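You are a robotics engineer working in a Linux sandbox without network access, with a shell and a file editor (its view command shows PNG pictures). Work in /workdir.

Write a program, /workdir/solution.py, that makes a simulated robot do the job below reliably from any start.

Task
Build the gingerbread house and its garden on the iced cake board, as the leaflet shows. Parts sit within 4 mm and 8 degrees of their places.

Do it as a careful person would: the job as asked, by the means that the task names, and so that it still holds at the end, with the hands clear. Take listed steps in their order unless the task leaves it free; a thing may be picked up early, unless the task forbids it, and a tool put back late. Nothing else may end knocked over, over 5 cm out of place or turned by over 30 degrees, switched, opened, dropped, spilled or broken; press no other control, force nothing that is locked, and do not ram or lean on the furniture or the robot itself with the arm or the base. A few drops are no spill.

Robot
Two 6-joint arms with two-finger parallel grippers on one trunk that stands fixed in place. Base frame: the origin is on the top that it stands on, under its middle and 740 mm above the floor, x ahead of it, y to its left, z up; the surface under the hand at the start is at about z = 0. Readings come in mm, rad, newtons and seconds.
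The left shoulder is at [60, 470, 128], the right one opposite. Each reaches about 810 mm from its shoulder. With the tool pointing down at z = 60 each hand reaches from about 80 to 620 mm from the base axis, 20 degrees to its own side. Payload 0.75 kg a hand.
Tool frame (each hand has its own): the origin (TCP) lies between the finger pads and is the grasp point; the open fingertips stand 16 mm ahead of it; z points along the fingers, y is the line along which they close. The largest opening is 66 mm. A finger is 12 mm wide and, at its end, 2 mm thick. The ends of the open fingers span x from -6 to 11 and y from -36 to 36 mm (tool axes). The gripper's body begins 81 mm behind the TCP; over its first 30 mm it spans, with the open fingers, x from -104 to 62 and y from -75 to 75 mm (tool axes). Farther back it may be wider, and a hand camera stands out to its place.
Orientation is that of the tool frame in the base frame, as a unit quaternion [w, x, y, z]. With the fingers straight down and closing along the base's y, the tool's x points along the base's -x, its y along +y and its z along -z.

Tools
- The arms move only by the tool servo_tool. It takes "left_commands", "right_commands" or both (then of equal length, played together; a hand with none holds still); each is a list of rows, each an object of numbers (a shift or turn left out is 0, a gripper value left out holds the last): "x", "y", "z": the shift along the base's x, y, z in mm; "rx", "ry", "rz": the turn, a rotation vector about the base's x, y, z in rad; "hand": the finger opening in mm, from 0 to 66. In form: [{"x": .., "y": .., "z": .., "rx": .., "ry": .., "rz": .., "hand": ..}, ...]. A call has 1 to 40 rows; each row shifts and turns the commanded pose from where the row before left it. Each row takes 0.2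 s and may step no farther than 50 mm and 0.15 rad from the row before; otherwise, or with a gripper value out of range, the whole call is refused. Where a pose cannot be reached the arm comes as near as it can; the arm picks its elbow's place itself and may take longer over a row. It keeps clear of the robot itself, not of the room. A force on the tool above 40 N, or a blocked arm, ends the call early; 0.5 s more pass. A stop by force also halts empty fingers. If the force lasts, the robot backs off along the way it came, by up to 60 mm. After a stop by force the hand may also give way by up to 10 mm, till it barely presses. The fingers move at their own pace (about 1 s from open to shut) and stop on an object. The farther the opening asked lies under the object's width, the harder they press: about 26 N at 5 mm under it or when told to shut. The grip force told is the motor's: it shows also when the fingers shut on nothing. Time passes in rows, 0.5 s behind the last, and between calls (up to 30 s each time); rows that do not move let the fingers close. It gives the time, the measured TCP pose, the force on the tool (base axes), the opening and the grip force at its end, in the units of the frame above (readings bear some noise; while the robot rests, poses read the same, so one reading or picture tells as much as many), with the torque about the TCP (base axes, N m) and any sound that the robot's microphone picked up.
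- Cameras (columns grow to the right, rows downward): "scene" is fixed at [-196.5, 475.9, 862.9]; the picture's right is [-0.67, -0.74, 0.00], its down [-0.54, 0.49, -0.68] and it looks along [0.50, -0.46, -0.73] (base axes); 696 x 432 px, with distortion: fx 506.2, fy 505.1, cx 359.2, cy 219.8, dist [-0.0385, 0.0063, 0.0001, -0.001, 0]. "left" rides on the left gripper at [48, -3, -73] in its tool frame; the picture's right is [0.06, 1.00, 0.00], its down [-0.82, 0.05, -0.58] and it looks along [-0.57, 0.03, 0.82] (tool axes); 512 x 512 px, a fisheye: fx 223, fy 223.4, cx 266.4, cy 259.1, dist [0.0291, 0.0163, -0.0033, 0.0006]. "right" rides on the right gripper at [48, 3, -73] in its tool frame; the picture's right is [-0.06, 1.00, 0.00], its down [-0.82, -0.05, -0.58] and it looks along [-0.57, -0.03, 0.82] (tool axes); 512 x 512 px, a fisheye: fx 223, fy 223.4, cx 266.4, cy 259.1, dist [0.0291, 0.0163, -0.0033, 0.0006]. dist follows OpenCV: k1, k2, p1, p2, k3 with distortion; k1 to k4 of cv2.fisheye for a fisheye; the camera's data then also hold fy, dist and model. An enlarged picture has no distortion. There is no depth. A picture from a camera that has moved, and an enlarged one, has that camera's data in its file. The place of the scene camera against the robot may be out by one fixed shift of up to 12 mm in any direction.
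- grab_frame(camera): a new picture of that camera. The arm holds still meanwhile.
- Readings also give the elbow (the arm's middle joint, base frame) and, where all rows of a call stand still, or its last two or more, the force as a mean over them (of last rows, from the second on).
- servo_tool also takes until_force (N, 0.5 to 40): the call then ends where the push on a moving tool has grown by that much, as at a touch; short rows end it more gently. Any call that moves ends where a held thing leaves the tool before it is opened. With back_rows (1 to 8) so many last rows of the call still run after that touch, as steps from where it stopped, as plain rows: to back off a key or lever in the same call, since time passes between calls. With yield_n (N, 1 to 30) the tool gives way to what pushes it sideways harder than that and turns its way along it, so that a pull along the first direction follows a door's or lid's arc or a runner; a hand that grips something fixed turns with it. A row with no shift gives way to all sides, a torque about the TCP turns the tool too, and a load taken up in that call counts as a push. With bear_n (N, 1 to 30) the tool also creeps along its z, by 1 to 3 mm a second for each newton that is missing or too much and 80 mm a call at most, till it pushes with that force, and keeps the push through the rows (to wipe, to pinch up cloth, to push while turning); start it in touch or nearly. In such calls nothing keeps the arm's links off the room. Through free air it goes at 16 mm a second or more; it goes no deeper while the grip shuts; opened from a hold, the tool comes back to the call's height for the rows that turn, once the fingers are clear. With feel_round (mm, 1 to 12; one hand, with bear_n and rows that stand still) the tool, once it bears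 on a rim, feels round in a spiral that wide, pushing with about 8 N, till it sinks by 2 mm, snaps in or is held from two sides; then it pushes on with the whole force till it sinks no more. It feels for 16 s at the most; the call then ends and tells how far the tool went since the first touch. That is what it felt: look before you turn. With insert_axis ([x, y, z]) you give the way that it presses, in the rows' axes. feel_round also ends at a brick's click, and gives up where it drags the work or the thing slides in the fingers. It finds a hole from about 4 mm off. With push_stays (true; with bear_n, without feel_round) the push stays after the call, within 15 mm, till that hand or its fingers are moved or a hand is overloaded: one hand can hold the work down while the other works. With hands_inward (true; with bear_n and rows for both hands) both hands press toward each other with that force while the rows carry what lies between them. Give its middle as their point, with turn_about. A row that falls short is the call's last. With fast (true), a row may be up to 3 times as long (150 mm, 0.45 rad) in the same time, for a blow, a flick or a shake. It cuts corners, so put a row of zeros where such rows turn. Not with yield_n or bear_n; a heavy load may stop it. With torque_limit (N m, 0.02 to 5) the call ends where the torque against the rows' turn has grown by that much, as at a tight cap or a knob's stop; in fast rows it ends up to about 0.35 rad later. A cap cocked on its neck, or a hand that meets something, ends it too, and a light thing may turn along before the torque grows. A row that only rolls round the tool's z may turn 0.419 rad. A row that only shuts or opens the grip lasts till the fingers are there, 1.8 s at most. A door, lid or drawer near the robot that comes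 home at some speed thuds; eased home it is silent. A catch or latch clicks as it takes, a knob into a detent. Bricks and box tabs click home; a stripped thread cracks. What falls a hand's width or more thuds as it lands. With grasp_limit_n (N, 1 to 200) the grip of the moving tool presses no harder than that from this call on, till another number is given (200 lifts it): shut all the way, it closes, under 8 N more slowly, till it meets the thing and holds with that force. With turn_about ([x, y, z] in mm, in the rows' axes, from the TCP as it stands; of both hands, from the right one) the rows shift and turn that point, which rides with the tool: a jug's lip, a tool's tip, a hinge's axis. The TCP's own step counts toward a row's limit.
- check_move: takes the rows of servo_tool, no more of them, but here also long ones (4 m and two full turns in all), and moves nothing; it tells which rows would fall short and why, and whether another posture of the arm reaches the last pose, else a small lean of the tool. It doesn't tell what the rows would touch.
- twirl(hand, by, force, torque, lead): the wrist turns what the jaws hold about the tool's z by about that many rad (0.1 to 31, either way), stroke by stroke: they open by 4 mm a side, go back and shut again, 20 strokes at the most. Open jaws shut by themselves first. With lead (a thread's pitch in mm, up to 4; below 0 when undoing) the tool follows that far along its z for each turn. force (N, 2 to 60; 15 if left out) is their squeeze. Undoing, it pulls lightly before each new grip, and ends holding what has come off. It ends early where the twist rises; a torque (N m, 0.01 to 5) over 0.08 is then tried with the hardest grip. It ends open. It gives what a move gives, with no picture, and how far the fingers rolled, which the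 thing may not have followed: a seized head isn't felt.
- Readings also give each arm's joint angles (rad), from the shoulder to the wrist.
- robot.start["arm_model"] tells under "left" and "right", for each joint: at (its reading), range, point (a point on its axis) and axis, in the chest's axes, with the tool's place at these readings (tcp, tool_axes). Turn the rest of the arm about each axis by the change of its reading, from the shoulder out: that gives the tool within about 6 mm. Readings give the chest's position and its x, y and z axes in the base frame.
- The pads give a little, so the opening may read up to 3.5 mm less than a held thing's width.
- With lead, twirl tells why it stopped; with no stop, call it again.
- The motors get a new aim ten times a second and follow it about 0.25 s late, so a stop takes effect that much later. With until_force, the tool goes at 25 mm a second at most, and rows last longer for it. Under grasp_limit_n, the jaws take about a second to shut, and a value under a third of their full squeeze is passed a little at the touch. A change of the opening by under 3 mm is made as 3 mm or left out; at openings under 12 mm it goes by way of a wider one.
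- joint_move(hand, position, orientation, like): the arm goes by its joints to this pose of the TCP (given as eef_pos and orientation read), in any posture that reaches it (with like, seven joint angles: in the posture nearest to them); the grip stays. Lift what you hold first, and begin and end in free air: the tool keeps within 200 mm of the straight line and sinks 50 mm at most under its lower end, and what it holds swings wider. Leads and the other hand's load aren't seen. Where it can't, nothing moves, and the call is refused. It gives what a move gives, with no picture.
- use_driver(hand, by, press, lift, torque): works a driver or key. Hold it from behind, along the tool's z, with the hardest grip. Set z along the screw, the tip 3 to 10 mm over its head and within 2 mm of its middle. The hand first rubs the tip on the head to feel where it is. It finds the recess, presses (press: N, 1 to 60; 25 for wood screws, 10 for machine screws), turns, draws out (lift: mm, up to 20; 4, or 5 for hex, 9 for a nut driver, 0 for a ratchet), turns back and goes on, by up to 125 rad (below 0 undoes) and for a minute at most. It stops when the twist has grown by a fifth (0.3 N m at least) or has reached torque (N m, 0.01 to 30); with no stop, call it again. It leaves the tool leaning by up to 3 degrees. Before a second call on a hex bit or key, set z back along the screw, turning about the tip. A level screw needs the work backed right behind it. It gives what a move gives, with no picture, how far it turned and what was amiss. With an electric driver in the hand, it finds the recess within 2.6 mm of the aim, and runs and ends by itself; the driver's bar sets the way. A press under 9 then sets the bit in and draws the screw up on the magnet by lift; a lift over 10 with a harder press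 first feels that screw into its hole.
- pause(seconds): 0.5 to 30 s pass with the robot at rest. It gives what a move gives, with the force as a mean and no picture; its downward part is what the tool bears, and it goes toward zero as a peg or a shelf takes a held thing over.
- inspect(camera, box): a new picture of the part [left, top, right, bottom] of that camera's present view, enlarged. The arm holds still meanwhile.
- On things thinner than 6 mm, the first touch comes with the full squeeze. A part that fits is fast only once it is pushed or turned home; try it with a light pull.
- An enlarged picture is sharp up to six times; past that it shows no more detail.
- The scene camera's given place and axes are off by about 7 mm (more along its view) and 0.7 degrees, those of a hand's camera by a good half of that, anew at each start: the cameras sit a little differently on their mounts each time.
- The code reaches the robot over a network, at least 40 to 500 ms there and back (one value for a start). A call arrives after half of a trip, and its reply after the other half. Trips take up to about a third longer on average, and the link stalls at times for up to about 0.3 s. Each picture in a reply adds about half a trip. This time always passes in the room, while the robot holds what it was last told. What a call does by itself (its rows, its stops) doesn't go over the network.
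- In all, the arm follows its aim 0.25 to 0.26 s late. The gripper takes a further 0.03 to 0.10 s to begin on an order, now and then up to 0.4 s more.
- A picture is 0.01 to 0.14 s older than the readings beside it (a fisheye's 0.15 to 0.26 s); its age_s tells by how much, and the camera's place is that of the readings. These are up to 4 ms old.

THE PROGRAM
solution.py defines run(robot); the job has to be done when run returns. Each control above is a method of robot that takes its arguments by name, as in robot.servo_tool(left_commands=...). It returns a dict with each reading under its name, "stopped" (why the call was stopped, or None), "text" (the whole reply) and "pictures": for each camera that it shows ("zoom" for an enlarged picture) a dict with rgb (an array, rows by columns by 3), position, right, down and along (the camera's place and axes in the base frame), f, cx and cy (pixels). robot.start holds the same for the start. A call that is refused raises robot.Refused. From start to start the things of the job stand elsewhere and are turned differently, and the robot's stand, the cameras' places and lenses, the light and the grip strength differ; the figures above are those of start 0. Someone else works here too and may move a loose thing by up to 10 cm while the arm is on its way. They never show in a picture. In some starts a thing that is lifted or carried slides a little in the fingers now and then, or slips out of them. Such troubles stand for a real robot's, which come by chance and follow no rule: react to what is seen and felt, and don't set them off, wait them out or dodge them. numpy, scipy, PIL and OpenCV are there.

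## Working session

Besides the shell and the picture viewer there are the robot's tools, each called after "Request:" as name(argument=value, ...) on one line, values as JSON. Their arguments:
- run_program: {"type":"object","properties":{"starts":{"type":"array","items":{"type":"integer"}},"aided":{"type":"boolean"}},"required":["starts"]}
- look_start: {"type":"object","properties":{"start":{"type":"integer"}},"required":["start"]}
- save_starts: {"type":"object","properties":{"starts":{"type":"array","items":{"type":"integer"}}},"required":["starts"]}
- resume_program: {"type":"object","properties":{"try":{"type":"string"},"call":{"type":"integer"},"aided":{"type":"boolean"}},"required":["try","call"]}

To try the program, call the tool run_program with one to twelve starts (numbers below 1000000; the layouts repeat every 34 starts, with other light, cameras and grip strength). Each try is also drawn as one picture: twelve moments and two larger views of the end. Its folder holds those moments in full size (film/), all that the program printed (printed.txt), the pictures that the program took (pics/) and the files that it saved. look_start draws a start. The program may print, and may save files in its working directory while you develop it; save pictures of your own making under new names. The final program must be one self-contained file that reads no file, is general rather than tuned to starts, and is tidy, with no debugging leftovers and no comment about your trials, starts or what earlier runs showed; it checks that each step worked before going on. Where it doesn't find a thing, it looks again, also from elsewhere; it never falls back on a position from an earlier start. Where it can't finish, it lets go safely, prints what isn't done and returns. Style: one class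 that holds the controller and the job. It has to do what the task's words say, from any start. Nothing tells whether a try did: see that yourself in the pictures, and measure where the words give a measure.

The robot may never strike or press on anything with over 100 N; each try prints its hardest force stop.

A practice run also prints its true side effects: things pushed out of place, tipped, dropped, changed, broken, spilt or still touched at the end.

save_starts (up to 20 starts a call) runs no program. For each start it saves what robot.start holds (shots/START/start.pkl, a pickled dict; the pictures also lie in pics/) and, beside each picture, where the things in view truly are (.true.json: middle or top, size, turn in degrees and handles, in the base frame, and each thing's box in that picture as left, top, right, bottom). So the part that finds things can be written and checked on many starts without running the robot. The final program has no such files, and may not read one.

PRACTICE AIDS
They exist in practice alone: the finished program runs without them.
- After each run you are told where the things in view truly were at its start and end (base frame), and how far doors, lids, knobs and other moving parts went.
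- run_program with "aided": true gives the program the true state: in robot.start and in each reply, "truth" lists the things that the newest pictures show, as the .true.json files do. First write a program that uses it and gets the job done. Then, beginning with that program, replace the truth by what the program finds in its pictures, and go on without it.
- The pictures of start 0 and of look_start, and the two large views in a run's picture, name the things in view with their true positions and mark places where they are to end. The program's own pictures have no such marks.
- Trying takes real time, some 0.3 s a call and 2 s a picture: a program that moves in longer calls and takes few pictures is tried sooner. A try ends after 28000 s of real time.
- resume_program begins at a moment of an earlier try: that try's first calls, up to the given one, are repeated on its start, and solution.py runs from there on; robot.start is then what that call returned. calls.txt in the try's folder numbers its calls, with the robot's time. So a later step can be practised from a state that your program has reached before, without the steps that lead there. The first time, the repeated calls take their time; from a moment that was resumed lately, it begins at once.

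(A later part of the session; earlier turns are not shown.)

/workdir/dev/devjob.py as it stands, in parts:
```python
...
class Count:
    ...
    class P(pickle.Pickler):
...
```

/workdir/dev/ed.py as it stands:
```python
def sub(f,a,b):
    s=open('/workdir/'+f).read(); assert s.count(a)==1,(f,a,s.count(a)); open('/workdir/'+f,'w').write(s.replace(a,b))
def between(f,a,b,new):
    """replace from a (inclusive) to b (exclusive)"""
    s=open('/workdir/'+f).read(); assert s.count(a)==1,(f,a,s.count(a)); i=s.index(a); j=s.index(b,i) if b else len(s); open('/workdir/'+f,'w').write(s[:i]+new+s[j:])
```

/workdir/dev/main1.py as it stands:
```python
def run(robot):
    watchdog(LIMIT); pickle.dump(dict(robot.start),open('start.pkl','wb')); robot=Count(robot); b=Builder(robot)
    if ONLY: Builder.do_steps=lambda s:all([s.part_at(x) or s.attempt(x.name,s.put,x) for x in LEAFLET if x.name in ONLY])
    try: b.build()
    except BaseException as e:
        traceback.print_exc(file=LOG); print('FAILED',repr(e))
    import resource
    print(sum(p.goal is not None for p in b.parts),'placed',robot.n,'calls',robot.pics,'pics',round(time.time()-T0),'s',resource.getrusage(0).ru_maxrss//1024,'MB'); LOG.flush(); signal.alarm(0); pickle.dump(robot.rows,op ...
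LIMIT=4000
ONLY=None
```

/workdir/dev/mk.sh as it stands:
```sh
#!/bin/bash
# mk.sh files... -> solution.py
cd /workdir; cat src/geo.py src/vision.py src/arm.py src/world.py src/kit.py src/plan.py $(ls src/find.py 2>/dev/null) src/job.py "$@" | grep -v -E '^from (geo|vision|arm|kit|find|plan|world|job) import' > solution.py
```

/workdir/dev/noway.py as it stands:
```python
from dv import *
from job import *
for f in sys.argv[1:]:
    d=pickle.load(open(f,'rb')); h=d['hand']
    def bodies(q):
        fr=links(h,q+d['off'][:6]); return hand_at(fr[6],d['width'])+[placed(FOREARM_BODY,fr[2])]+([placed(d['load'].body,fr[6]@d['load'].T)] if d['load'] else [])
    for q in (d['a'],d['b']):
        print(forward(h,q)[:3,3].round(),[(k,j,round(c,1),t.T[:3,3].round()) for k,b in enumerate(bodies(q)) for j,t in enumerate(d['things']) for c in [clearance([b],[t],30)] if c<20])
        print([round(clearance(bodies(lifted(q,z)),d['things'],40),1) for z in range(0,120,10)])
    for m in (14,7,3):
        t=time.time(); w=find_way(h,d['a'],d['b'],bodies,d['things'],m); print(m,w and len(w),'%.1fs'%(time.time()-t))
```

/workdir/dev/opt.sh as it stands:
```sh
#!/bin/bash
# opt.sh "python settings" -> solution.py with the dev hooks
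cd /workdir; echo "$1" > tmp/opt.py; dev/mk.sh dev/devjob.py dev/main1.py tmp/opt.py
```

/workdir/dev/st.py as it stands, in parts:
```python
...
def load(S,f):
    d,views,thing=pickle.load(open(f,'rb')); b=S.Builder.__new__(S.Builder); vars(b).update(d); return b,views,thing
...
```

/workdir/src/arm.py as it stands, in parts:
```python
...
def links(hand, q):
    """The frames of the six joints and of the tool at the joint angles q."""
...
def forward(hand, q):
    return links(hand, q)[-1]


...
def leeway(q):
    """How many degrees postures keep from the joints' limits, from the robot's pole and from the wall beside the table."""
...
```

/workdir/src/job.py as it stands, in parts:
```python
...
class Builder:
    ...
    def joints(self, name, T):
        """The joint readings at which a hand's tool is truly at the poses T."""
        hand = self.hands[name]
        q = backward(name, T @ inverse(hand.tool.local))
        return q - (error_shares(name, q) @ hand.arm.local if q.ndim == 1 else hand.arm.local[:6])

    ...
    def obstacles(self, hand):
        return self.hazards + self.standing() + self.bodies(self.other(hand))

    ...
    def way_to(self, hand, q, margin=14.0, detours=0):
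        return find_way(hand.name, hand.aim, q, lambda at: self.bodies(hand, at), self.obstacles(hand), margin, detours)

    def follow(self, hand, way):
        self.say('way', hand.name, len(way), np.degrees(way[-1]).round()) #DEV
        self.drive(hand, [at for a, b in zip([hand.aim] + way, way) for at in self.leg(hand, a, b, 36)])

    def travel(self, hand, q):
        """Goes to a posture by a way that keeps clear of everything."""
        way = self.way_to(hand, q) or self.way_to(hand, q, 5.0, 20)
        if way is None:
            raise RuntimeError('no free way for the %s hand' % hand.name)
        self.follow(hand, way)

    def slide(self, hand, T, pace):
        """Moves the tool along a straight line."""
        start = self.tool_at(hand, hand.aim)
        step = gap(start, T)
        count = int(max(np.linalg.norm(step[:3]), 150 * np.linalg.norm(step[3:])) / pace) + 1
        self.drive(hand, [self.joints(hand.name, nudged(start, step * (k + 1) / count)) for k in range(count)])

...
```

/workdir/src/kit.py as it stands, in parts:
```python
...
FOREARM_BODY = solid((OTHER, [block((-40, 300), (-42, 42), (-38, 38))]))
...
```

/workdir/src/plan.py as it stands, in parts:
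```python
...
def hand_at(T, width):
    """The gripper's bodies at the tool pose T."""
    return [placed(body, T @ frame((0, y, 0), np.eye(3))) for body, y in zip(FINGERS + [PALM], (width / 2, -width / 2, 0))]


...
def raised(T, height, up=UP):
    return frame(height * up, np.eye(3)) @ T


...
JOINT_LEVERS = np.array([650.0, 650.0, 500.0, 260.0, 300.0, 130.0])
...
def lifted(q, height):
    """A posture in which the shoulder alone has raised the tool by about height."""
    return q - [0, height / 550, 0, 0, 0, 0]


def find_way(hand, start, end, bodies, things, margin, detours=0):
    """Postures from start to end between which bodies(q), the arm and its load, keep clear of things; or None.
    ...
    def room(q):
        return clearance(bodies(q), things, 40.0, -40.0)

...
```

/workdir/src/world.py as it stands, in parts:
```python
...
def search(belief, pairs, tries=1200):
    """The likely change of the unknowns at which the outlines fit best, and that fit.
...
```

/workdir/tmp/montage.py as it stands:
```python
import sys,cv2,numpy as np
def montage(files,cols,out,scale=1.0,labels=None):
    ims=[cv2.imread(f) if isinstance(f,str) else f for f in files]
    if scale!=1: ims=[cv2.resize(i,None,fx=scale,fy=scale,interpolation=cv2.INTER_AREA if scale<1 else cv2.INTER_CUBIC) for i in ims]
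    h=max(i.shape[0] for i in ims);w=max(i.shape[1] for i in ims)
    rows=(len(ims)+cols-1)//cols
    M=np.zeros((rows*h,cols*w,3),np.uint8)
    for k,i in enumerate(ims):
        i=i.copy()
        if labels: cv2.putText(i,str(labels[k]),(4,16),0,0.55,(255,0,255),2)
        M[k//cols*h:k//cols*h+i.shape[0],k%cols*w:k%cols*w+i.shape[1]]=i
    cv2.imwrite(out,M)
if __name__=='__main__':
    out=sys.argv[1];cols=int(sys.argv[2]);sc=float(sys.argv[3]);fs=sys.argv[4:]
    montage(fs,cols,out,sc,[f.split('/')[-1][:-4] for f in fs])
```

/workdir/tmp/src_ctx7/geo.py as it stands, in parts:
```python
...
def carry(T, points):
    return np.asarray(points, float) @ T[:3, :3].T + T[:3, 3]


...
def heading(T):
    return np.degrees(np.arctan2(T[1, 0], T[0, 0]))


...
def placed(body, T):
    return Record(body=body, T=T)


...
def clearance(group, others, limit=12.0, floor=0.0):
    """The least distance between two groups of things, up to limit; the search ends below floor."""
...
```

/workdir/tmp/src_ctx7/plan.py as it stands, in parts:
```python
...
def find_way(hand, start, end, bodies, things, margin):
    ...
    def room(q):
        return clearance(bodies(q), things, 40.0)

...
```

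```bash
cd /workdir && grep -n -E "ROUTE|grasped|squash|way |TROUBLE|PLACED" runs/016_start36/log.txt | awk -F'[][ ]' '{n=$2+0; if (n>380 && n<475) print}' | cut -c1-190; echo; grep -n -E "ROUTE|grasped|squash|way |TROUBLE|PLACED" runs/016_start37/log.txt | awk -F'[][ ]' '{n=$2+0; if (n>340 && n<370) print}' | cut -c1-190; cat dev/reads.py; cat tmp/fakeA.txt tmp/fakeB.txt
```

```text
440:[381 837s]   squash 0.988 width 5.9 of 7.0
445:[385 844s]   squash 0.983 width 5.9 of 7.0
457:[397 866s]   squash 0.965 width 5.9 of 7.0
462:[401 874s]   squash 0.989 width 5.9 of 7.0
468:[406 883s] PLACED door attempt 0 True miss 0.88 mm 1.11 deg
469:[406 883s] ROUTE roof [('left', array([ 0.,  0., 14.]), array([-0.13, -0.22, -0.97]))] 1.3408480621710623
470:[406 883s] way right 1 [ 17. -14.  98.  -0.  96.  17.]
471:[408 889s] way left 2 [ 62.  -6. 132.   8.  69.  30.]
483:[420 907s] grasped 15.7 17.4 [-0.08 -0.67 -0.41] [ 0.21 -0.11 -0.2 ]
484:[421 912s] way left 3 [ 66.   3. 110.  13.  37. -67.]
485:[422 920s] way right 1 [  47.   36.   60.   44.   85. -133.]
486:[425 931s]   squash 0.946 width 15.6 of 17.4
488:[427 934s]   squash 0.946 width 15.6 of 17.4
492:[427 935s]   see lr doorway gable q0.71 ['29/31 0.27', '146/183 0.17'] moved [-0.  0.  0.] [ 0.  -0.1  0. ] err [-0.6 -0.4  0.4] 0.5
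496:[430 941s]   squash 0.945 width 15.6 of 17.4
500:[430 942s]   see lr doorway gable q0.69 ['19/26 0.24', '148/179 0.22'] moved [ 0.  0. -0.] [-0. -0. -0.] err [-0.5 -0.4  0.4] 0.5
513:[443 970s]   squash 0.944 width 15.7 of 17.4
517:[443 971s]   see lr doorway gable q0.67 ['11/20 0.14', '121/141 0.09'] moved [ 0.1 -0.1 -0.1] [-0.2 -0.3 -0.8] err [-0.5 -0.3  0.3] 0.7
520:[447 979s]   squash 0.945 width 15.7 of 17.4
526:[452 991s]   see lr doorway gable q0.67 ['17/30 0.29', '119/139 0.11'] moved [-0.3 -0.   0.1] [0.  0.1 0.5] err [-0.5 -0.   0.4] 0.2
528:[452 991s] PLACED roof attempt 0 True miss 1.07 mm 0.27 deg
529:[452 995s] ROUTE roof [('left', array([ 0.,  0., 14.]), array([ 0.13,  0.22, -0.97])), ('right', array([-50.,   3.,   3.]), array([0.87, 0.5 , 0.  ])), ('left', array([-0.,  0., 16.]), a
530:[452 996s] way right 1 [ 17. -14.  98.  -0.  96.  17.]
531:[454 1004s] way left 1 [ 30.  -5. 129.   1.  73.  -1.]
543:[465 1021s] grasped 15.7 17.4 [ 0.38 -0.2  -0.27] [-0.17 -0.12 -0.17]
544:[468 1026s] TROUBLE roof a move was stopped: stopped in row 9 (left hand): the held thing left the tool; the commanded pose is now the measured one
554:[471 1030s] way left 1 [ 17. -14.  98.  -0.  96.  17.]
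555:[472 1032s] way left 1 [ 30.  -1.  81.   5. 111.  30.]
556:[474 1034s] way left 1 [ 16.  14.  78.  17. 112. 139.]

387:[341 772s]   squash 1.000 width 6.1 of 7.0
392:[345 779s]   squash 1.000 width 6.1 of 7.0
398:[350 786s] PLACED door attempt 0 True miss 0.94 mm 0.98 deg
399:[350 793s] ROUTE roof [('left', array([ 0.,  0., 16.]), array([ 0.75, -0.43, -0.5 ]))] 5.426479395678441
400:[350 793s] way right 2 [ 17. -14.  98.  -0.  96.  17.]
401:[353 805s] way left 2 [ -21.   18.  127.   33.   90. -163.]
413:[364 821s] grasped 15.4 17.4 [-0.45 -0.44 -0.14] [-0.09  0.07 -0.24]
414:[365 828s] way left 3 [ 75.  38.  63. -51.  78.  37.]
415:[368 836s] TROUBLE roof a move was stopped: stopped in row 12 (left hand): the held thing left the tool; the commanded pose is now the measured one
425:[368 837s] way left 1 [ 17. -14.  98.  -0.  96.  17.]
import sys,pickle,numpy as np
np.set_printoptions(precision=1,suppress=True,linewidth=200,legacy='1.25')
run,h,lo,hi,name=sys.argv[1],sys.argv[2],int(sys.argv[3]),int(sys.argv[4]),sys.argv[5]
rows=pickle.load(open(f'runs/{run}/rows.pkl','rb'))
for n in range(lo,hi):
    nm,k,r=rows[n-1]
    if h+'_eef_pos' in r: print(n,np.array(r[h+'_eef_pos']),np.array(r[h+'_orientation'])*100,r[h+'_width'],r[h+'_ft_force'],len(k.get(h+'_commands',[])),np.array([sum(x.get(a,0) for x in k.get(h+'_commands',[])) for a in 'xyz']))
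    elif r.get('truth'): print(n,[(t['centre'],t['yaw'],t['tilt']) for t in r['truth'] if name in t['name']])
0: The house and its garden are built.
0: 17 placed 993 calls 247 pics 154 s 207 MB
2: The house and its garden are built.
2: 17 placed 989 calls 245 pics 87 s 222 MB
4: The house and its garden are built.
4: 17 placed 989 calls 243 pics 102 s 217 MB
6: The house and its garden are built.
6: 17 placed 1024 calls 249 pics 110 s 222 MB
1: The house and its garden are built.
1: 17 placed 1030 calls 249 pics 120 s 222 MB
3: The house and its garden are built.
3: 17 placed 1029 calls 249 pics 113 s 222 MB
5: roof: no free way for the left hand
5: roof: no free way for the left hand
5: Not in place: roof, chimney, split-top tree, split-top tree, pointed tree, pointed tree, fence, fence, lollipop, cane, cane.
5: 6 placed 445 calls 103 pics 68 s 207 MB
7: The house and its garden are built.
7: 17 placed 1060 calls 257 pics 103 s 346 MB
```

```bash
cd /workdir && python3 dev/reads.py 016_start36 left 458 474 roof; echo; python3 dev/reads.py 016_start37 left 358 372 roof; grep -E "ROUTE|NOWAY|TROUBLE|way " tmp/fake5/log.txt | tail -24 | cut -c1-330
```

```text
458 [248.2 354.6  54.7] [-13.9  26.5  95.4   3.4] 30.7 [1.1, -0.6, 5.6] 4 [-1.8  0.8 -5.7]
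459 [247.6 355.1  53.6] [-13.9  26.5  95.4   3.4] 30.7 [1.8, -1.1, 5.3] 2 [-0.8  0.5 -2.2]
460 [247.2 355.3  52.1] [-13.9  26.5  95.4   3.4] 30.7 [2.4, -1.7, 5.8] 2 [-0.4  0.1 -1.6]
461 [([237.0, 357.0, 22.0], 91.0, 0), ([220.0, 56.0, 100.0], 176.0, 45)]
462 [245.  356.7  42.2] [-13.9  26.7  95.3   3.5] 30.7 [1.9, -0.1, 6.9] 5 [-2.4  1.4 -9.9]
463 [243.9 356.5  37.9] [-13.8  26.9  95.2   3.5] 30.7 [1.7, 0.1, 6.3] 3 [-1.3  0.4 -4.4]
464 [243.5 357.4  34.8] [-13.8  26.9  95.2   3.5] 30.7 [2.2, -1.4, 6.6] 2 [ 0.1  2.  -2. ]
465 [243.7 358.4  34.5] [-13.8  26.8  95.3   3.5] 15.7 [4.1, -0.9, 11.1] 2 [0. 0. 0.]
466 [246.  361.3  57.6] [-13.7  26.4  95.4   3.8] 0.0 [-3.3, 0.6, -2.5] 9 [ 7.7 -2.2 30.3]
467 [246.  361.2  57.6] [-13.7  26.4  95.4   3.8] 0.0 [-1.5, 1.4, -3.3] 0 [0 0 0]
468 [246.1 361.1  57.7] [-13.7  26.4  95.4   3.8] 0.0 [-0.5, 1.3, -2.4] 0 [0 0 0]
469 [246.2 361.   57.8] [-13.7  26.4  95.4   3.8] 0.0 [1.1, 0.5, -2.3] 2 [ 0.1 -0.2  0.1]
470 [246.3 361.   57.9] [-13.7  26.4  95.4   3.8] 15.0 [0.7, 0.6, -1.6] 2 [0. 0. 0.]
471 [256.1 355.5  96.8] [-13.7  26.3  95.4   4. ] 15.0 [-0.6, 2.0, -8.8] 8 [10.4 -5.1 43.3]
472 [330.1 384.  263.9] [ -0.1   0.3 100.   -0.1] 15.0 [-0.6, -0.3, -8.0] 13 [ 68.8  31.6 170.9]
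473 [321.7 300.2 289.9] [-9.3  1.7 99.5  0.6] 15.0 [-9.1, 6.1, -9.2] 9 [ -7.7 -88.3  18.6]

[413 56s] NOWAY 5.0 left [ 37. -11. 137.   0.  68.   1.] [40. 24. 87. 51. 62. 11.] [(2, -1.0), (31, 6.2)]
[413 56s] TROUBLE roof no free way for the left hand
    raise RuntimeError('no free way for the %s hand' % hand.name)
RuntimeError: no free way for the left hand
[413 56s] ROUTE roof [('left', array([-0., -0., 15.]), array([ 0.25, -0.  , -0.97]))] 6.16172932104431
[413 57s] NOWAY 14.0 left [ 37. -11. 137.   0.  68.   1.] [40. 24. 87. 51. 62. 11.] [(2, -1.0), (31, 6.2)]
[413 59s] NOWAY 5.0 left [ 37. -11. 137.   0.  68.   1.] [40. 24. 87. 51. 62. 11.] [(2, -1.0), (31, 6.2)]
[413 59s] TROUBLE roof no free way for the left hand
    raise RuntimeError('no free way for the %s hand' % hand.name)
RuntimeError: no free way for the left hand
[413 59s] ROUTE roof [('left', array([-0., -0., 15.]), array([ 0.25, -0.  , -0.97]))] 7.66172932104431
[413 60s] NOWAY 14.0 left [ 37. -11. 137.   0.  68.   1.] [40. 24. 87. 51. 62. 11.] [(2, -1.0), (31, 6.2)]
[413 63s] NOWAY 5.0 left [ 37. -11. 137.   0.  68.   1.] [40. 24. 87. 51. 62. 11.] [(2, -1.0), (31, 6.2)]
[413 63s] TROUBLE roof no free way for the left hand
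    raise RuntimeError('no free way for the %s hand' % hand.name)
RuntimeError: no free way for the left hand
[413 63s] ROUTE roof [('left', array([-0., -0., 15.]), array([ 0.25, -0.  , -0.97]))] 9.161729321044309
[413 64s] NOWAY 14.0 left [ 37. -11. 137.   0.  68.   1.] [40. 24. 87. 51. 62. 11.] [(2, -1.0), (31, 6.2)]
[413 66s] NOWAY 5.0 left [ 37. -11. 137.   0.  68.   1.] [40. 24. 87. 51. 62. 11.] [(2, -1.0), (31, 6.2)]
[413 66s] TROUBLE roof no free way for the left hand
    raise RuntimeError('no free way for the %s hand' % hand.name)
RuntimeError: no free way for the left hand
[413 67s] way left 2 [ 49.  -4. 121.  -0.  63.  49.]
[444 68s] way left 1 [ 17. -14.  98.  -0.  96.  17.]Traceback (most recent call last):
  File "/workdir/dev/reads.py", line 4, in <module>
    rows=pickle.load(open(f'runs/{run}/rows.pkl','rb'))
                     ~~~~^^^^^^^^^^^^^^^^^^^^^^^^^^^^^
FileNotFoundError: [Errno 2] No such file or directory: 'runs/016_start37/rows.pkl'
```

```bash
cd /workdir && cat > /tmp/slides.py <<'E'
import re,glob,sys,numpy as np
for D in sorted(glob.glob('runs/'+sys.argv[1])):
    out=[]; name=None; want=False
    for l in open(D+'/log.txt'):
        m=re.search(r'ROUTE (.*?) \[',l)
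        if m: name=m[1]
        if 'grasped' in l: want=True
        m=re.search(r'see \w+ (.*?) q(\S+) .*moved \[(.*?)\] \[(.*?)\]',l)
        if m and want and m[1]==name:
            want=False; a=np.linalg.norm(np.array(m[3].split(),float)); b=np.linalg.norm(np.array(m[4].split(),float))
            out.append('%s %.1f/%.0f'%(name[:2],a,b))
    print(D[-2:],' | '.join(out))
E
python3 /tmp/slides.py '016*'; python3 /tmp/slides.py '017*'; cd dev; python3 noway.py ../tmp/fake5/noway413.pkl
```

```text
36 wi 0.8/0 | do 0.6/0 | wa 0.9/0 | wa 0.2/0 | do 3.1/1 | ro 0.9/1 | ro 0.7/1 | ro 0.7/1 | ro 0.8/0 | ro 1.5/1 | ch 1.3/0 | sp 1.2/0 | sp 1.1/0 | po 0.3/0 | po 0.2/1 | po 3.1/2 | fe 2.6/1 | fe 4.2/1 | lo 1.3/3
37 wi 3.2/2 | do 1.8/2 | wa 4.0/1 | wa 1.9/2 | do 0.0/0 | ro 0.0/0 | ro 0.0/0 | ro 0.8/1
38 wi 1.8/0 | do 0.8/0 | wa 1.7/1 | wa 0.3/0 | do 0.0/0 | ro 0.0/0 | ro 0.8/0 | ch 1.2/1 | sp 0.8/0 | sp 1.1/0 | po 0.6/0 | po 0.6/1 | po 0.7/1 | fe 0.9/1 | fe 0.8/1 | lo 0.0/0 | ca 0.0/0
39 wi 0.9/0 | do 0.2/0 | wa 2.2/1 | wa 1.4/1 | do 1.2/2 | ro 1.2/0 | ro 0.5/0 | ch 1.2/1 | sp 0.6/0 | sp 0.3/0 | sp 1.3/0 | po 0.6/1 | po 0.5/0 | po 0.8/1 | fe 3.4/2 | fe 3.9/1 | lo 1.5/0 | ca 0.0/0
40 wi 1.1/0 | do 2.9/2 | wa 1.0/0 | wa 2.4/2 | do 0.0/0 | ro 0.0/0 | ro 1.3/2 | ch 0.4/1 | sp 0.9/0 | sp 1.1/2 | sp 1.2/0 | po 0.8/0 | po 6.6/5 | po 3.0/4 | fe 5.6/0 | fe 4.9/1 | lo 1.5/0 | ca 0.0/0 | ca 0.0/0 | ca 0.0/0
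41 wi 6.6/1 | do 0.5/0 | wa 0.3/0 | wa 0.0/0 | do 4.3/1 | ro 0.0/0 | ro 0.4/1 | ro 0.4/0 | ro 0.4/0 | ch 1.1/0 | sp 1.1/1 | sp 1.2/0 | po 2.5/2 | po 1.1/1 | fe 3.8/3 | fe 0.6/1 | fe 5.4/1 | fe 0.5/1 | lo 4.4/1 | ca 0.0/0 | ca 0.0/0
42 wi 0.3/0 | do 0.9/0 | wa 3.3/2 | wa 9.8/2 | do 0.0/0 | do 0.0/0 | ro 0.0/0 | ro 1.7/0 | ch 3.4/2 | sp 1.0/0 | sp 1.1/1 | sp 1.6/1 | po 1.2/0 | po 3.4/2 | po 0.6/1 | po 7.0/1 | po 0.3/0 | po 0.6/1
43 wi 0.9/0 | do 0.6/0 | wa 1.9/1 | wa 1.5/1 | do 0.0/0 | ro 0.0/0
44 lo 0.9/1 | ca 4.1/2 | ca 6.0/3
45 lo 2.9/0 | ca 1.7/1 | ca 3.8/2 | ca 3.0/1
46 lo 0.6/0 | ca 5.4/3 | ca 0.0/0
47 lo 1.4/1 | ca 5.1/7
48 lo 1.3/1 | ca 4.4/2 | ca 2.6/1
49 lo 2.3/1 | ca 2.2/1 | ca 2.9/1
50 lo 0.7/0 | ca 1.9/2 | ca 0.0/0
51 lo 3.6/3 | ca 2.4/3 | ca 4.2/11 | ca 3.3/8
[214. 354.  62.] [(4, 0, np.float64(-1.0), array([0., 0., 0.]))]
[np.float64(-1.0), np.float64(-1.0), np.float64(-1.0), np.float64(-1.0), np.float64(-1.0), np.float64(-1.0), np.float64(-1.0), np.float64(-1.0), np.float64(-1.0), np.float64(-0.8), np.float64(0.1), np.float64(0.8)]
[361.  40. 134.] [(1, 21, np.float64(15.3), array([355., -22.,  91.])), (4, 16, np.float64(6.2), array([395.,  10.,  14.])), (4, 17, np.float64(6.2), array([315.,  10.,  14.])), (4, 18, np.float64(10.9), array([355.,  50.,  14.])), (4, 21, np.float64(8.8), array([355., -22.,  91.]))]
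[np.float64(6.2), np.float64(11.9), np.float64(17.4), np.float64(22.9), np.float64(28.3), np.float64(33.5), np.float64(38.7), np.float64(40.0), np.float64(40.0), np.float64(40.0), np.float64(40.0), np.float64(40.0)]
14 None 1.4s
7 None 1.4s
3 None 1.9s
```

```bash
cd /workdir && cat > /tmp/oor.py <<'E'
import pickle,glob,numpy as np
np.set_printoptions(precision=0,suppress=True,linewidth=200,legacy='1.25')
for f in sorted(glob.glob('runs/01[4-7]*/rows.pkl')):
    rows=pickle.load(open(f,'rb')); k=0
    for n,(nm,kw,r) in enumerate(rows):
        for key in r:
            if 'out of reach' in key and k<5:
                h=key.split()[0]; k+=1; print(f[5:16],n+1,h,np.array(r[h+'_eef_pos']),np.array(r[h+'_orientation'])*100,r[h+'_width'],str(r[key])[:150])
E
python3 /tmp/oor.py; cat tmp/fakeA.txt tmp/fakeB.txt | grep -v built
```

```text
016_start36 1273 right [306.  83. 159.] [-8. 70. 71.  9.] 5.5 row 9 (row 9: the arm is stretched; short by 4.0 mm and 0.0 rad)
016_start42 1117 left [362. 117. 156.] [-22.  69. -65. -22.] 4.8 row 18 (row 18: joint 5 at its end (1 is at the shoulder); short by 5.0 mm and 0.0 rad)
016_start43 420 left [178. 525.  89.] [ -7.  84.  39. -38.] 31.5 row 22 (row 22: the arm would meet the robot's body; short by 4.0 mm and 0.017 rad)
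016_start43 422 left [178. 525.  89.] [ -7.  84.  39. -38.] 31.5 row 1 (row 1: the arm would meet the robot's body; short by 6.0 mm and 0.017 rad)
0: 17 placed 993 calls 247 pics 154 s 207 MB
2: 17 placed 989 calls 245 pics 87 s 222 MB
4: 17 placed 989 calls 243 pics 102 s 217 MB
6: 17 placed 1024 calls 249 pics 110 s 222 MB
1: 17 placed 1030 calls 249 pics 120 s 222 MB
3: 17 placed 1029 calls 249 pics 113 s 222 MB
5: roof: no free way for the left hand
5: roof: no free way for the left hand
5: Not in place: roof, chimney, split-top tree, split-top tree, pointed tree, pointed tree, fence, fence, lollipop, cane, cane.
5: 6 placed 445 calls 103 pics 68 s 207 MB
7: 17 placed 1060 calls 257 pics 103 s 346 MB
9: 17 placed 1023 calls 249 pics 106 s 222 MB
```

```bash
cd /workdir/dev && cat > /tmp/nw.py <<'E'
import sys; sys.path[:0]=['/workdir/src','/workdir/dev']
from job import *
import pickle,time
np.set_printoptions(precision=1,suppress=True,linewidth=200,legacy='1.25')
d=pickle.load(open(sys.argv[1],'rb')); h=d['hand']
def bodies(q):
    fr=links(h,q+d['off'][:6]); return hand_at(fr[6],d['width'])+[placed(FOREARM_BODY,fr[2])]+([placed(d['load'].body,fr[6]@d['load'].T)] if d['load'] else [])
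q=d['a']
T=forward(h,q); P=T@d['load'].T; print(P[:3,3],heading(P), carry(P,d['load'].body.corners).min(0),carry(P,d['load'].body.corners).max(0))
for n in lifted(q, 30) + np.random.default_rng(0).normal(size=(20, 6)) * 35 / JOINT_LEVERS:
    print(forward(h,n)[:3,3]-T[:3,3],[round(clearance(bodies(q+(n-q)*t),d['things'],40,-40),1) for t in (0,.1,.25,.5,1)],round(leeway(n),1))
for m,k in ((14,0),(5,20)):
    t=time.time(); w=find_way(h,d['a'],d['b'],bodies,d['things'],m,k); print(m,w and len(w),'%.1fs'%(time.time()-t))
E
python3 /tmp/nw.py ../tmp/fake5/noway413.pkl; ps aux | grep fake | head; cat ../tmp/fakeA.txt | tail -3
```

```text
[209.6 357.3  38.9] 143.99805161320458 [138.5 289.7  38.9] [280.7 424.9  61.7]
[-2.6 -2.8  0.3] [-1.0, -1.0, -1.0, -1.0, -1.0] -0.4
[37.1 -9.6 10.2] [-1.0, -1.0, -1.0, 2.0, 16.9] 1.6
[63.2 12.3 32.8] [-1.0, -1.0, 0.2, 11.4, 28.7] 1.4
[ -6.9 -41.7   0.7] [-1.0, -1.0, -1.0, -1.0, 3.4] 2.2
[ 33.8 -10.9  20.7] [-1.0, -1.0, -1.0, 4.1, 17.3] -0.4
[ 1.2 -4.6 16.7] [-1.0, -1.0, -1.0, -1.0, -1.0] 0.3
[ -3.6 -31.2  -1.4] [-1.0, -1.0, -1.0, -1.0, -0.8] 0.2
[-32.1  20.2  10.6] [-1.0, -1.0, -1.0, -1.0, -1.0] 1.1
[ 1.7 13.9 -5.8] [-1.0, -1.0, -1.0, -1.0, -1.0] 2.3
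[ 14.5 -12.8  -3.9] [-1.0, -1.0, -1.0, -1.0, 6.5] 1.8
[-26.4  39.8  -0.2] [-1.0, -1.0, -1.0, -1.0, -1.8] -2.3
[15.3 37.3 -4.5] [-1.0, -1.0, -1.0, -1.0, -1.0] 2.4
[ -5.4  32.3 -10.1] [-1.0, -1.0, -1.0, -1.0, -2.1] -2.2
[  9.   12.  -14.6] [-1.0, -1.0, -1.0, -1.0, -1.0] 4.7
[ -4.9 -17.9  -5.6] [-1.0, -1.0, -1.0, -1.0, -1.0] 2.3
[16. 15.  2.] [-1.0, -1.0, -1.0, -1.0, -0.2] 3.9
[41.9 10.8 43.4] [-1.0, -1.0, -1.0, 4.3, 23.6] -1.5
[21.  24.8  8. ] [-1.0, -1.0, -1.0, -1.0, 4.9] -2.4
[27.6  7.9 14.8] [-1.0, -1.0, -1.0, -0.0, 10.7] 2.5
[-54.2  10.3   4.9] [-1.0, -1.0, -1.0, -1.0, -1.9] -2.3
14 None 1.4s
5 None 4.5s
agent    11689  0.0  0.0   7696  3204 ?        S    03:19   0:00 timeout 280 python3 dev/fake.py 11 270
agent    11728  0.0  0.0   7696  3204 ?        S    03:19   0:00 timeout 280 python3 dev/fake.py 10 270
agent    11749  0.0  0.0   4320  2676 ?        S    03:20   0:00 grep fake
6: 17 placed 1024 calls 249 pics 110 s 222 MB
8: The house and its garden are built.
8: 17 placed 1028 calls 249 pics 107 s 222 MB
```

```bash
cd /workdir && cat > /tmp/e2.py <<'E'
import sys; sys.path.insert(0,'/workdir/dev')
from ed import *
between('src/job.py','    def travel(self','    def slide(','''    def travel(self, hand, q):
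        """Goes to a posture by a way that keeps clear of everything; a hand that is hemmed in first goes straight up."""
        for _ in range(4):
            way, higher = self.way_to(hand, q) or self.way_to(hand, q, 5.0, 12), raised(hand.tool.T, 35)
            if way:
                return self.follow(hand, way)
            if clearance(self.bodies(hand), self.obstacles(hand), 8) >= 8 or leeway(self.joints(hand.name, higher)) < -4:
                break
            self.slide(hand, higher, 6)
        raise RuntimeError('no free way for the %s hand' % hand.name)

''')
sub('src/plan.py','clearance(bodies(q), things, 40.0, -40.0)','clearance(bodies(q), things, 40.0)')
E
python3 /tmp/e2.py; python3 tmp/montage.py tmp/m.png 5 0.45 $(for s in $(seq 0 19); do echo shots/$s/pics/000_scene.png; done)
```

```text
(no output)
```

View /workdir/tmp/m.png

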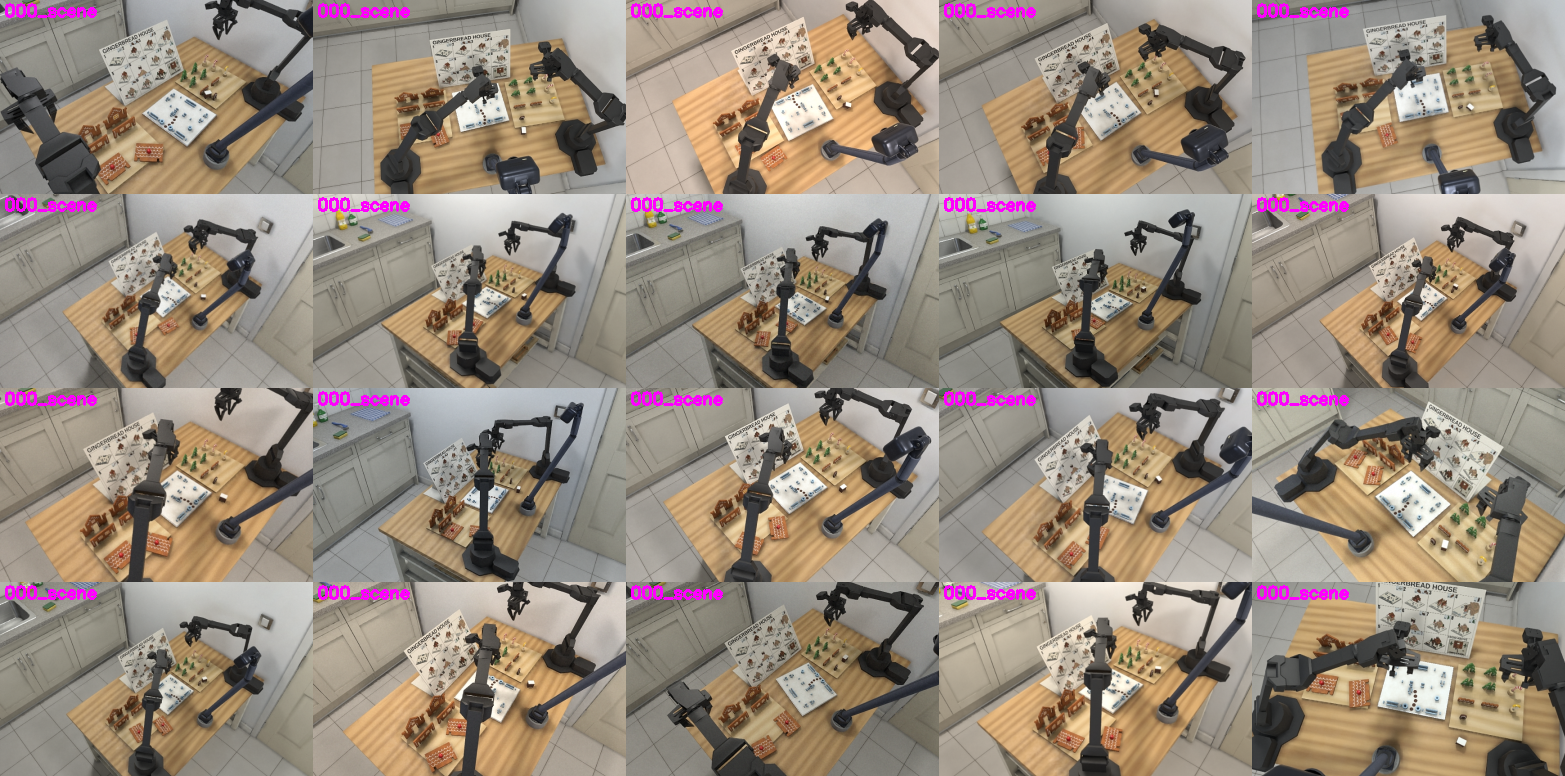

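```bash
cd /workdir && sleep 420; cat tmp/fakeA.txt tmp/fakeB.txt | grep -v built | tail -16
```

```text
14: 17 placed 1028 calls 249 pics 105 s 222 MB
16: 17 placed 942 calls 238 pics 77 s 222 MB
18: 17 placed 986 calls 243 pics 106 s 222 MB
1: 17 placed 1030 calls 249 pics 120 s 222 MB
3: 17 placed 1029 calls 249 pics 113 s 222 MB
5: roof: no free way for the left hand
5: roof: no free way for the left hand
5: Not in place: roof, chimney, split-top tree, split-top tree, pointed tree, pointed tree, fence, fence, lollipop, cane, cane.
5: 6 placed 445 calls 103 pics 68 s 207 MB
7: 17 placed 1060 calls 257 pics 103 s 346 MB
9: 17 placed 1023 calls 249 pics 106 s 222 MB
11: 17 placed 986 calls 243 pics 128 s 222 MB
13: 17 placed 998 calls 248 pics 106 s 212 MB
15: 17 placed 1034 calls 249 pics 108 s 222 MB
17: 17 placed 946 calls 237 pics 71 s 188 MB
19: 17 placed 969 calls 240 pics 94 s 223 MB
```

```bash
cd /workdir && grep -v built tmp/fakeA.txt | head -8; dev/opt.sh "LIMIT=4500; ONLY=None"; timeout 280 python3 dev/fake.py 5 270 | tail -4; for s in $(seq 0 19); do echo -n "$s: "; grep ROUTE tmp/fake$s/log.txt | awk '{n=gsub(/left|right/,"&"); c=$NF; printf "%s%d/%.0f ", substr($4,1,2), n, c}'; echo; done
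```

```text
0: 17 placed 993 calls 247 pics 154 s 207 MB
2: 17 placed 989 calls 245 pics 87 s 222 MB
4: 17 placed 989 calls 243 pics 102 s 217 MB
6: 17 placed 1024 calls 249 pics 110 s 222 MB
8: 17 placed 1028 calls 249 pics 107 s 222 MB
10: 17 placed 1027 calls 249 pics 102 s 222 MB
12: 17 placed 990 calls 243 pics 97 s 222 MB
14: 17 placed 1028 calls 249 pics 105 s 222 MB
The house and its garden are built.
17 placed 996 calls 243 pics 80 s 222 MB
0: wi2/7 do1/1 wa2/11 wa2/13 do1/1 ro1/2 ro1/3 ch1/1 sp1/1 sp1/0 po1/4 po1/4 fe1/1 fe1/2 lo1/0 ca1/0 ca1/1 
1: wi1/0 do1/0 wa1/13 wa1/1 do1/1 ro3/16 ro1/1 ch1/1 sp1/0 sp2/9 po1/4 po2/10 fe1/1 fe1/1 lo1/0 ca1/0 ca1/0 
2: wi1/0 do1/0 wa1/1 wa1/1 do1/1 ro1/2 ro1/5 ch1/0 sp2/9 sp1/1 po2/10 po1/3 fe1/3 fe1/1 lo1/1 ca1/1 ca1/0 
3: wi1/0 do1/0 wa1/13 wa1/1 do1/1 ro3/16 ro1/1 ch1/0 sp1/0 sp2/9 po1/4 po2/10 fe1/1 fe1/1 lo1/0 ca1/0 ca1/0 
4: wi1/0 do1/0 wa1/13 wa1/1 do1/1 ro1/10 ro1/1 ch1/0 sp1/0 sp2/9 po1/4 po2/10 fe1/1 fe1/1 lo1/0 ca1/0 ca1/0 
5: wi1/0 do1/0 wa1/13 wa1/1 do1/1 ro1/3 ro1/3 ch1/0 sp1/0 sp2/9 po1/4 po2/10 fe1/1 fe1/2 lo1/0 ca1/0 ca1/0 
6: wi1/0 do1/0 wa1/13 wa1/1 do1/1 ro3/16 ro1/1 ch1/0 sp1/0 sp2/9 po1/4 po2/10 fe1/1 fe1/2 lo1/0 ca1/0 ca1/0 
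7: wi1/0 do1/0 wa1/1 wa1/1 do1/4 ro1/2 ro3/15 ch1/0 sp1/0 sp1/0 po1/4 po1/4 fe2/10 fe2/11 lo1/0 ca2/10 ca2/10 
8: wi1/0 do1/0 wa1/13 wa1/1 do1/1 ro3/16 ro1/2 ch1/0 sp1/0 sp2/9 po1/4 po2/10 fe1/1 fe1/2 lo1/0 ca1/0 ca1/0 
9: wi1/0 do1/0 wa1/13 wa1/1 do1/1 ro3/16 ro1/3 ch1/0 sp1/0 sp2/9 po1/4 po2/10 fe1/1 fe1/1 lo1/0 ca1/0 ca1/0 
10: wi1/0 do1/0 wa1/13 wa1/1 do1/1 ro3/16 ro1/2 ch1/0 sp1/0 sp2/9 po1/4 po2/10 fe1/1 fe1/1 lo1/0 ca1/0 ca1/0 
11: wi1/0 do1/0 wa1/3 wa1/1 do1/1 ro1/7 ro1/3 ch1/0 sp1/0 sp2/9 po1/4 po2/10 fe1/1 fe1/2 lo1/0 ca1/0 ca1/0 
12: wi1/1 do1/0 wa2/12 wa1/2 do1/1 ro1/3 ro1/3 ch1/0 sp1/0 sp1/4 po1/4 po2/9 fe1/1 fe1/1 lo1/0 ca1/0 ca1/0 
13: wi2/7 do1/0 wa1/2 wa1/2 do1/2 ro1/1 ro3/15 ch1/0 sp1/1 sp1/0 po1/4 po1/4 fe1/1 fe1/5 lo1/0 ca1/1 ca1/2 
14: wi1/0 do1/0 wa1/13 wa1/1 do1/1 ro3/16 ro1/1 ch1/0 sp1/0 sp2/9 po1/4 po2/10 fe1/1 fe1/2 lo1/0 ca1/0 ca1/0 
15: wi1/0 do1/0 wa1/13 wa1/1 do1/1 ro3/16 ro1/1 ch1/0 sp1/0 sp2/9 po1/4 po2/10 fe1/1 fe1/1 lo1/0 ca1/0 ca1/0 
16: wi1/0 do1/0 wa1/1 wa1/1 do1/1 ro1/1 ro1/1 ch1/2 sp1/3 sp1/0 po1/6 po1/4 fe1/1 fe1/1 lo1/0 ca1/0 ca1/0 
17: wi1/0 do1/0 wa1/1 wa1/1 do1/1 ro1/4 ro1/5 ch1/1 sp1/1 sp1/0 po1/4 po1/4 fe1/1 fe1/1 lo1/0 ca1/0 ca1/0 
18: wi1/0 do1/0 wa1/13 wa1/1 do1/1 ro1/9 ro1/3 ch1/1 sp1/0 sp2/9 po1/4 po2/10 fe1/1 fe1/2 lo1/0 ca1/0 ca1/0 
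19: wi1/1 do1/0 wa2/12 wa1/3 do1/1 ro1/6 ro1/1 ch1/0 sp1/0 sp1/3 po1/4 po1/7 fe1/1 fe1/1 lo1/0 ca1/0 ca1/0 
```

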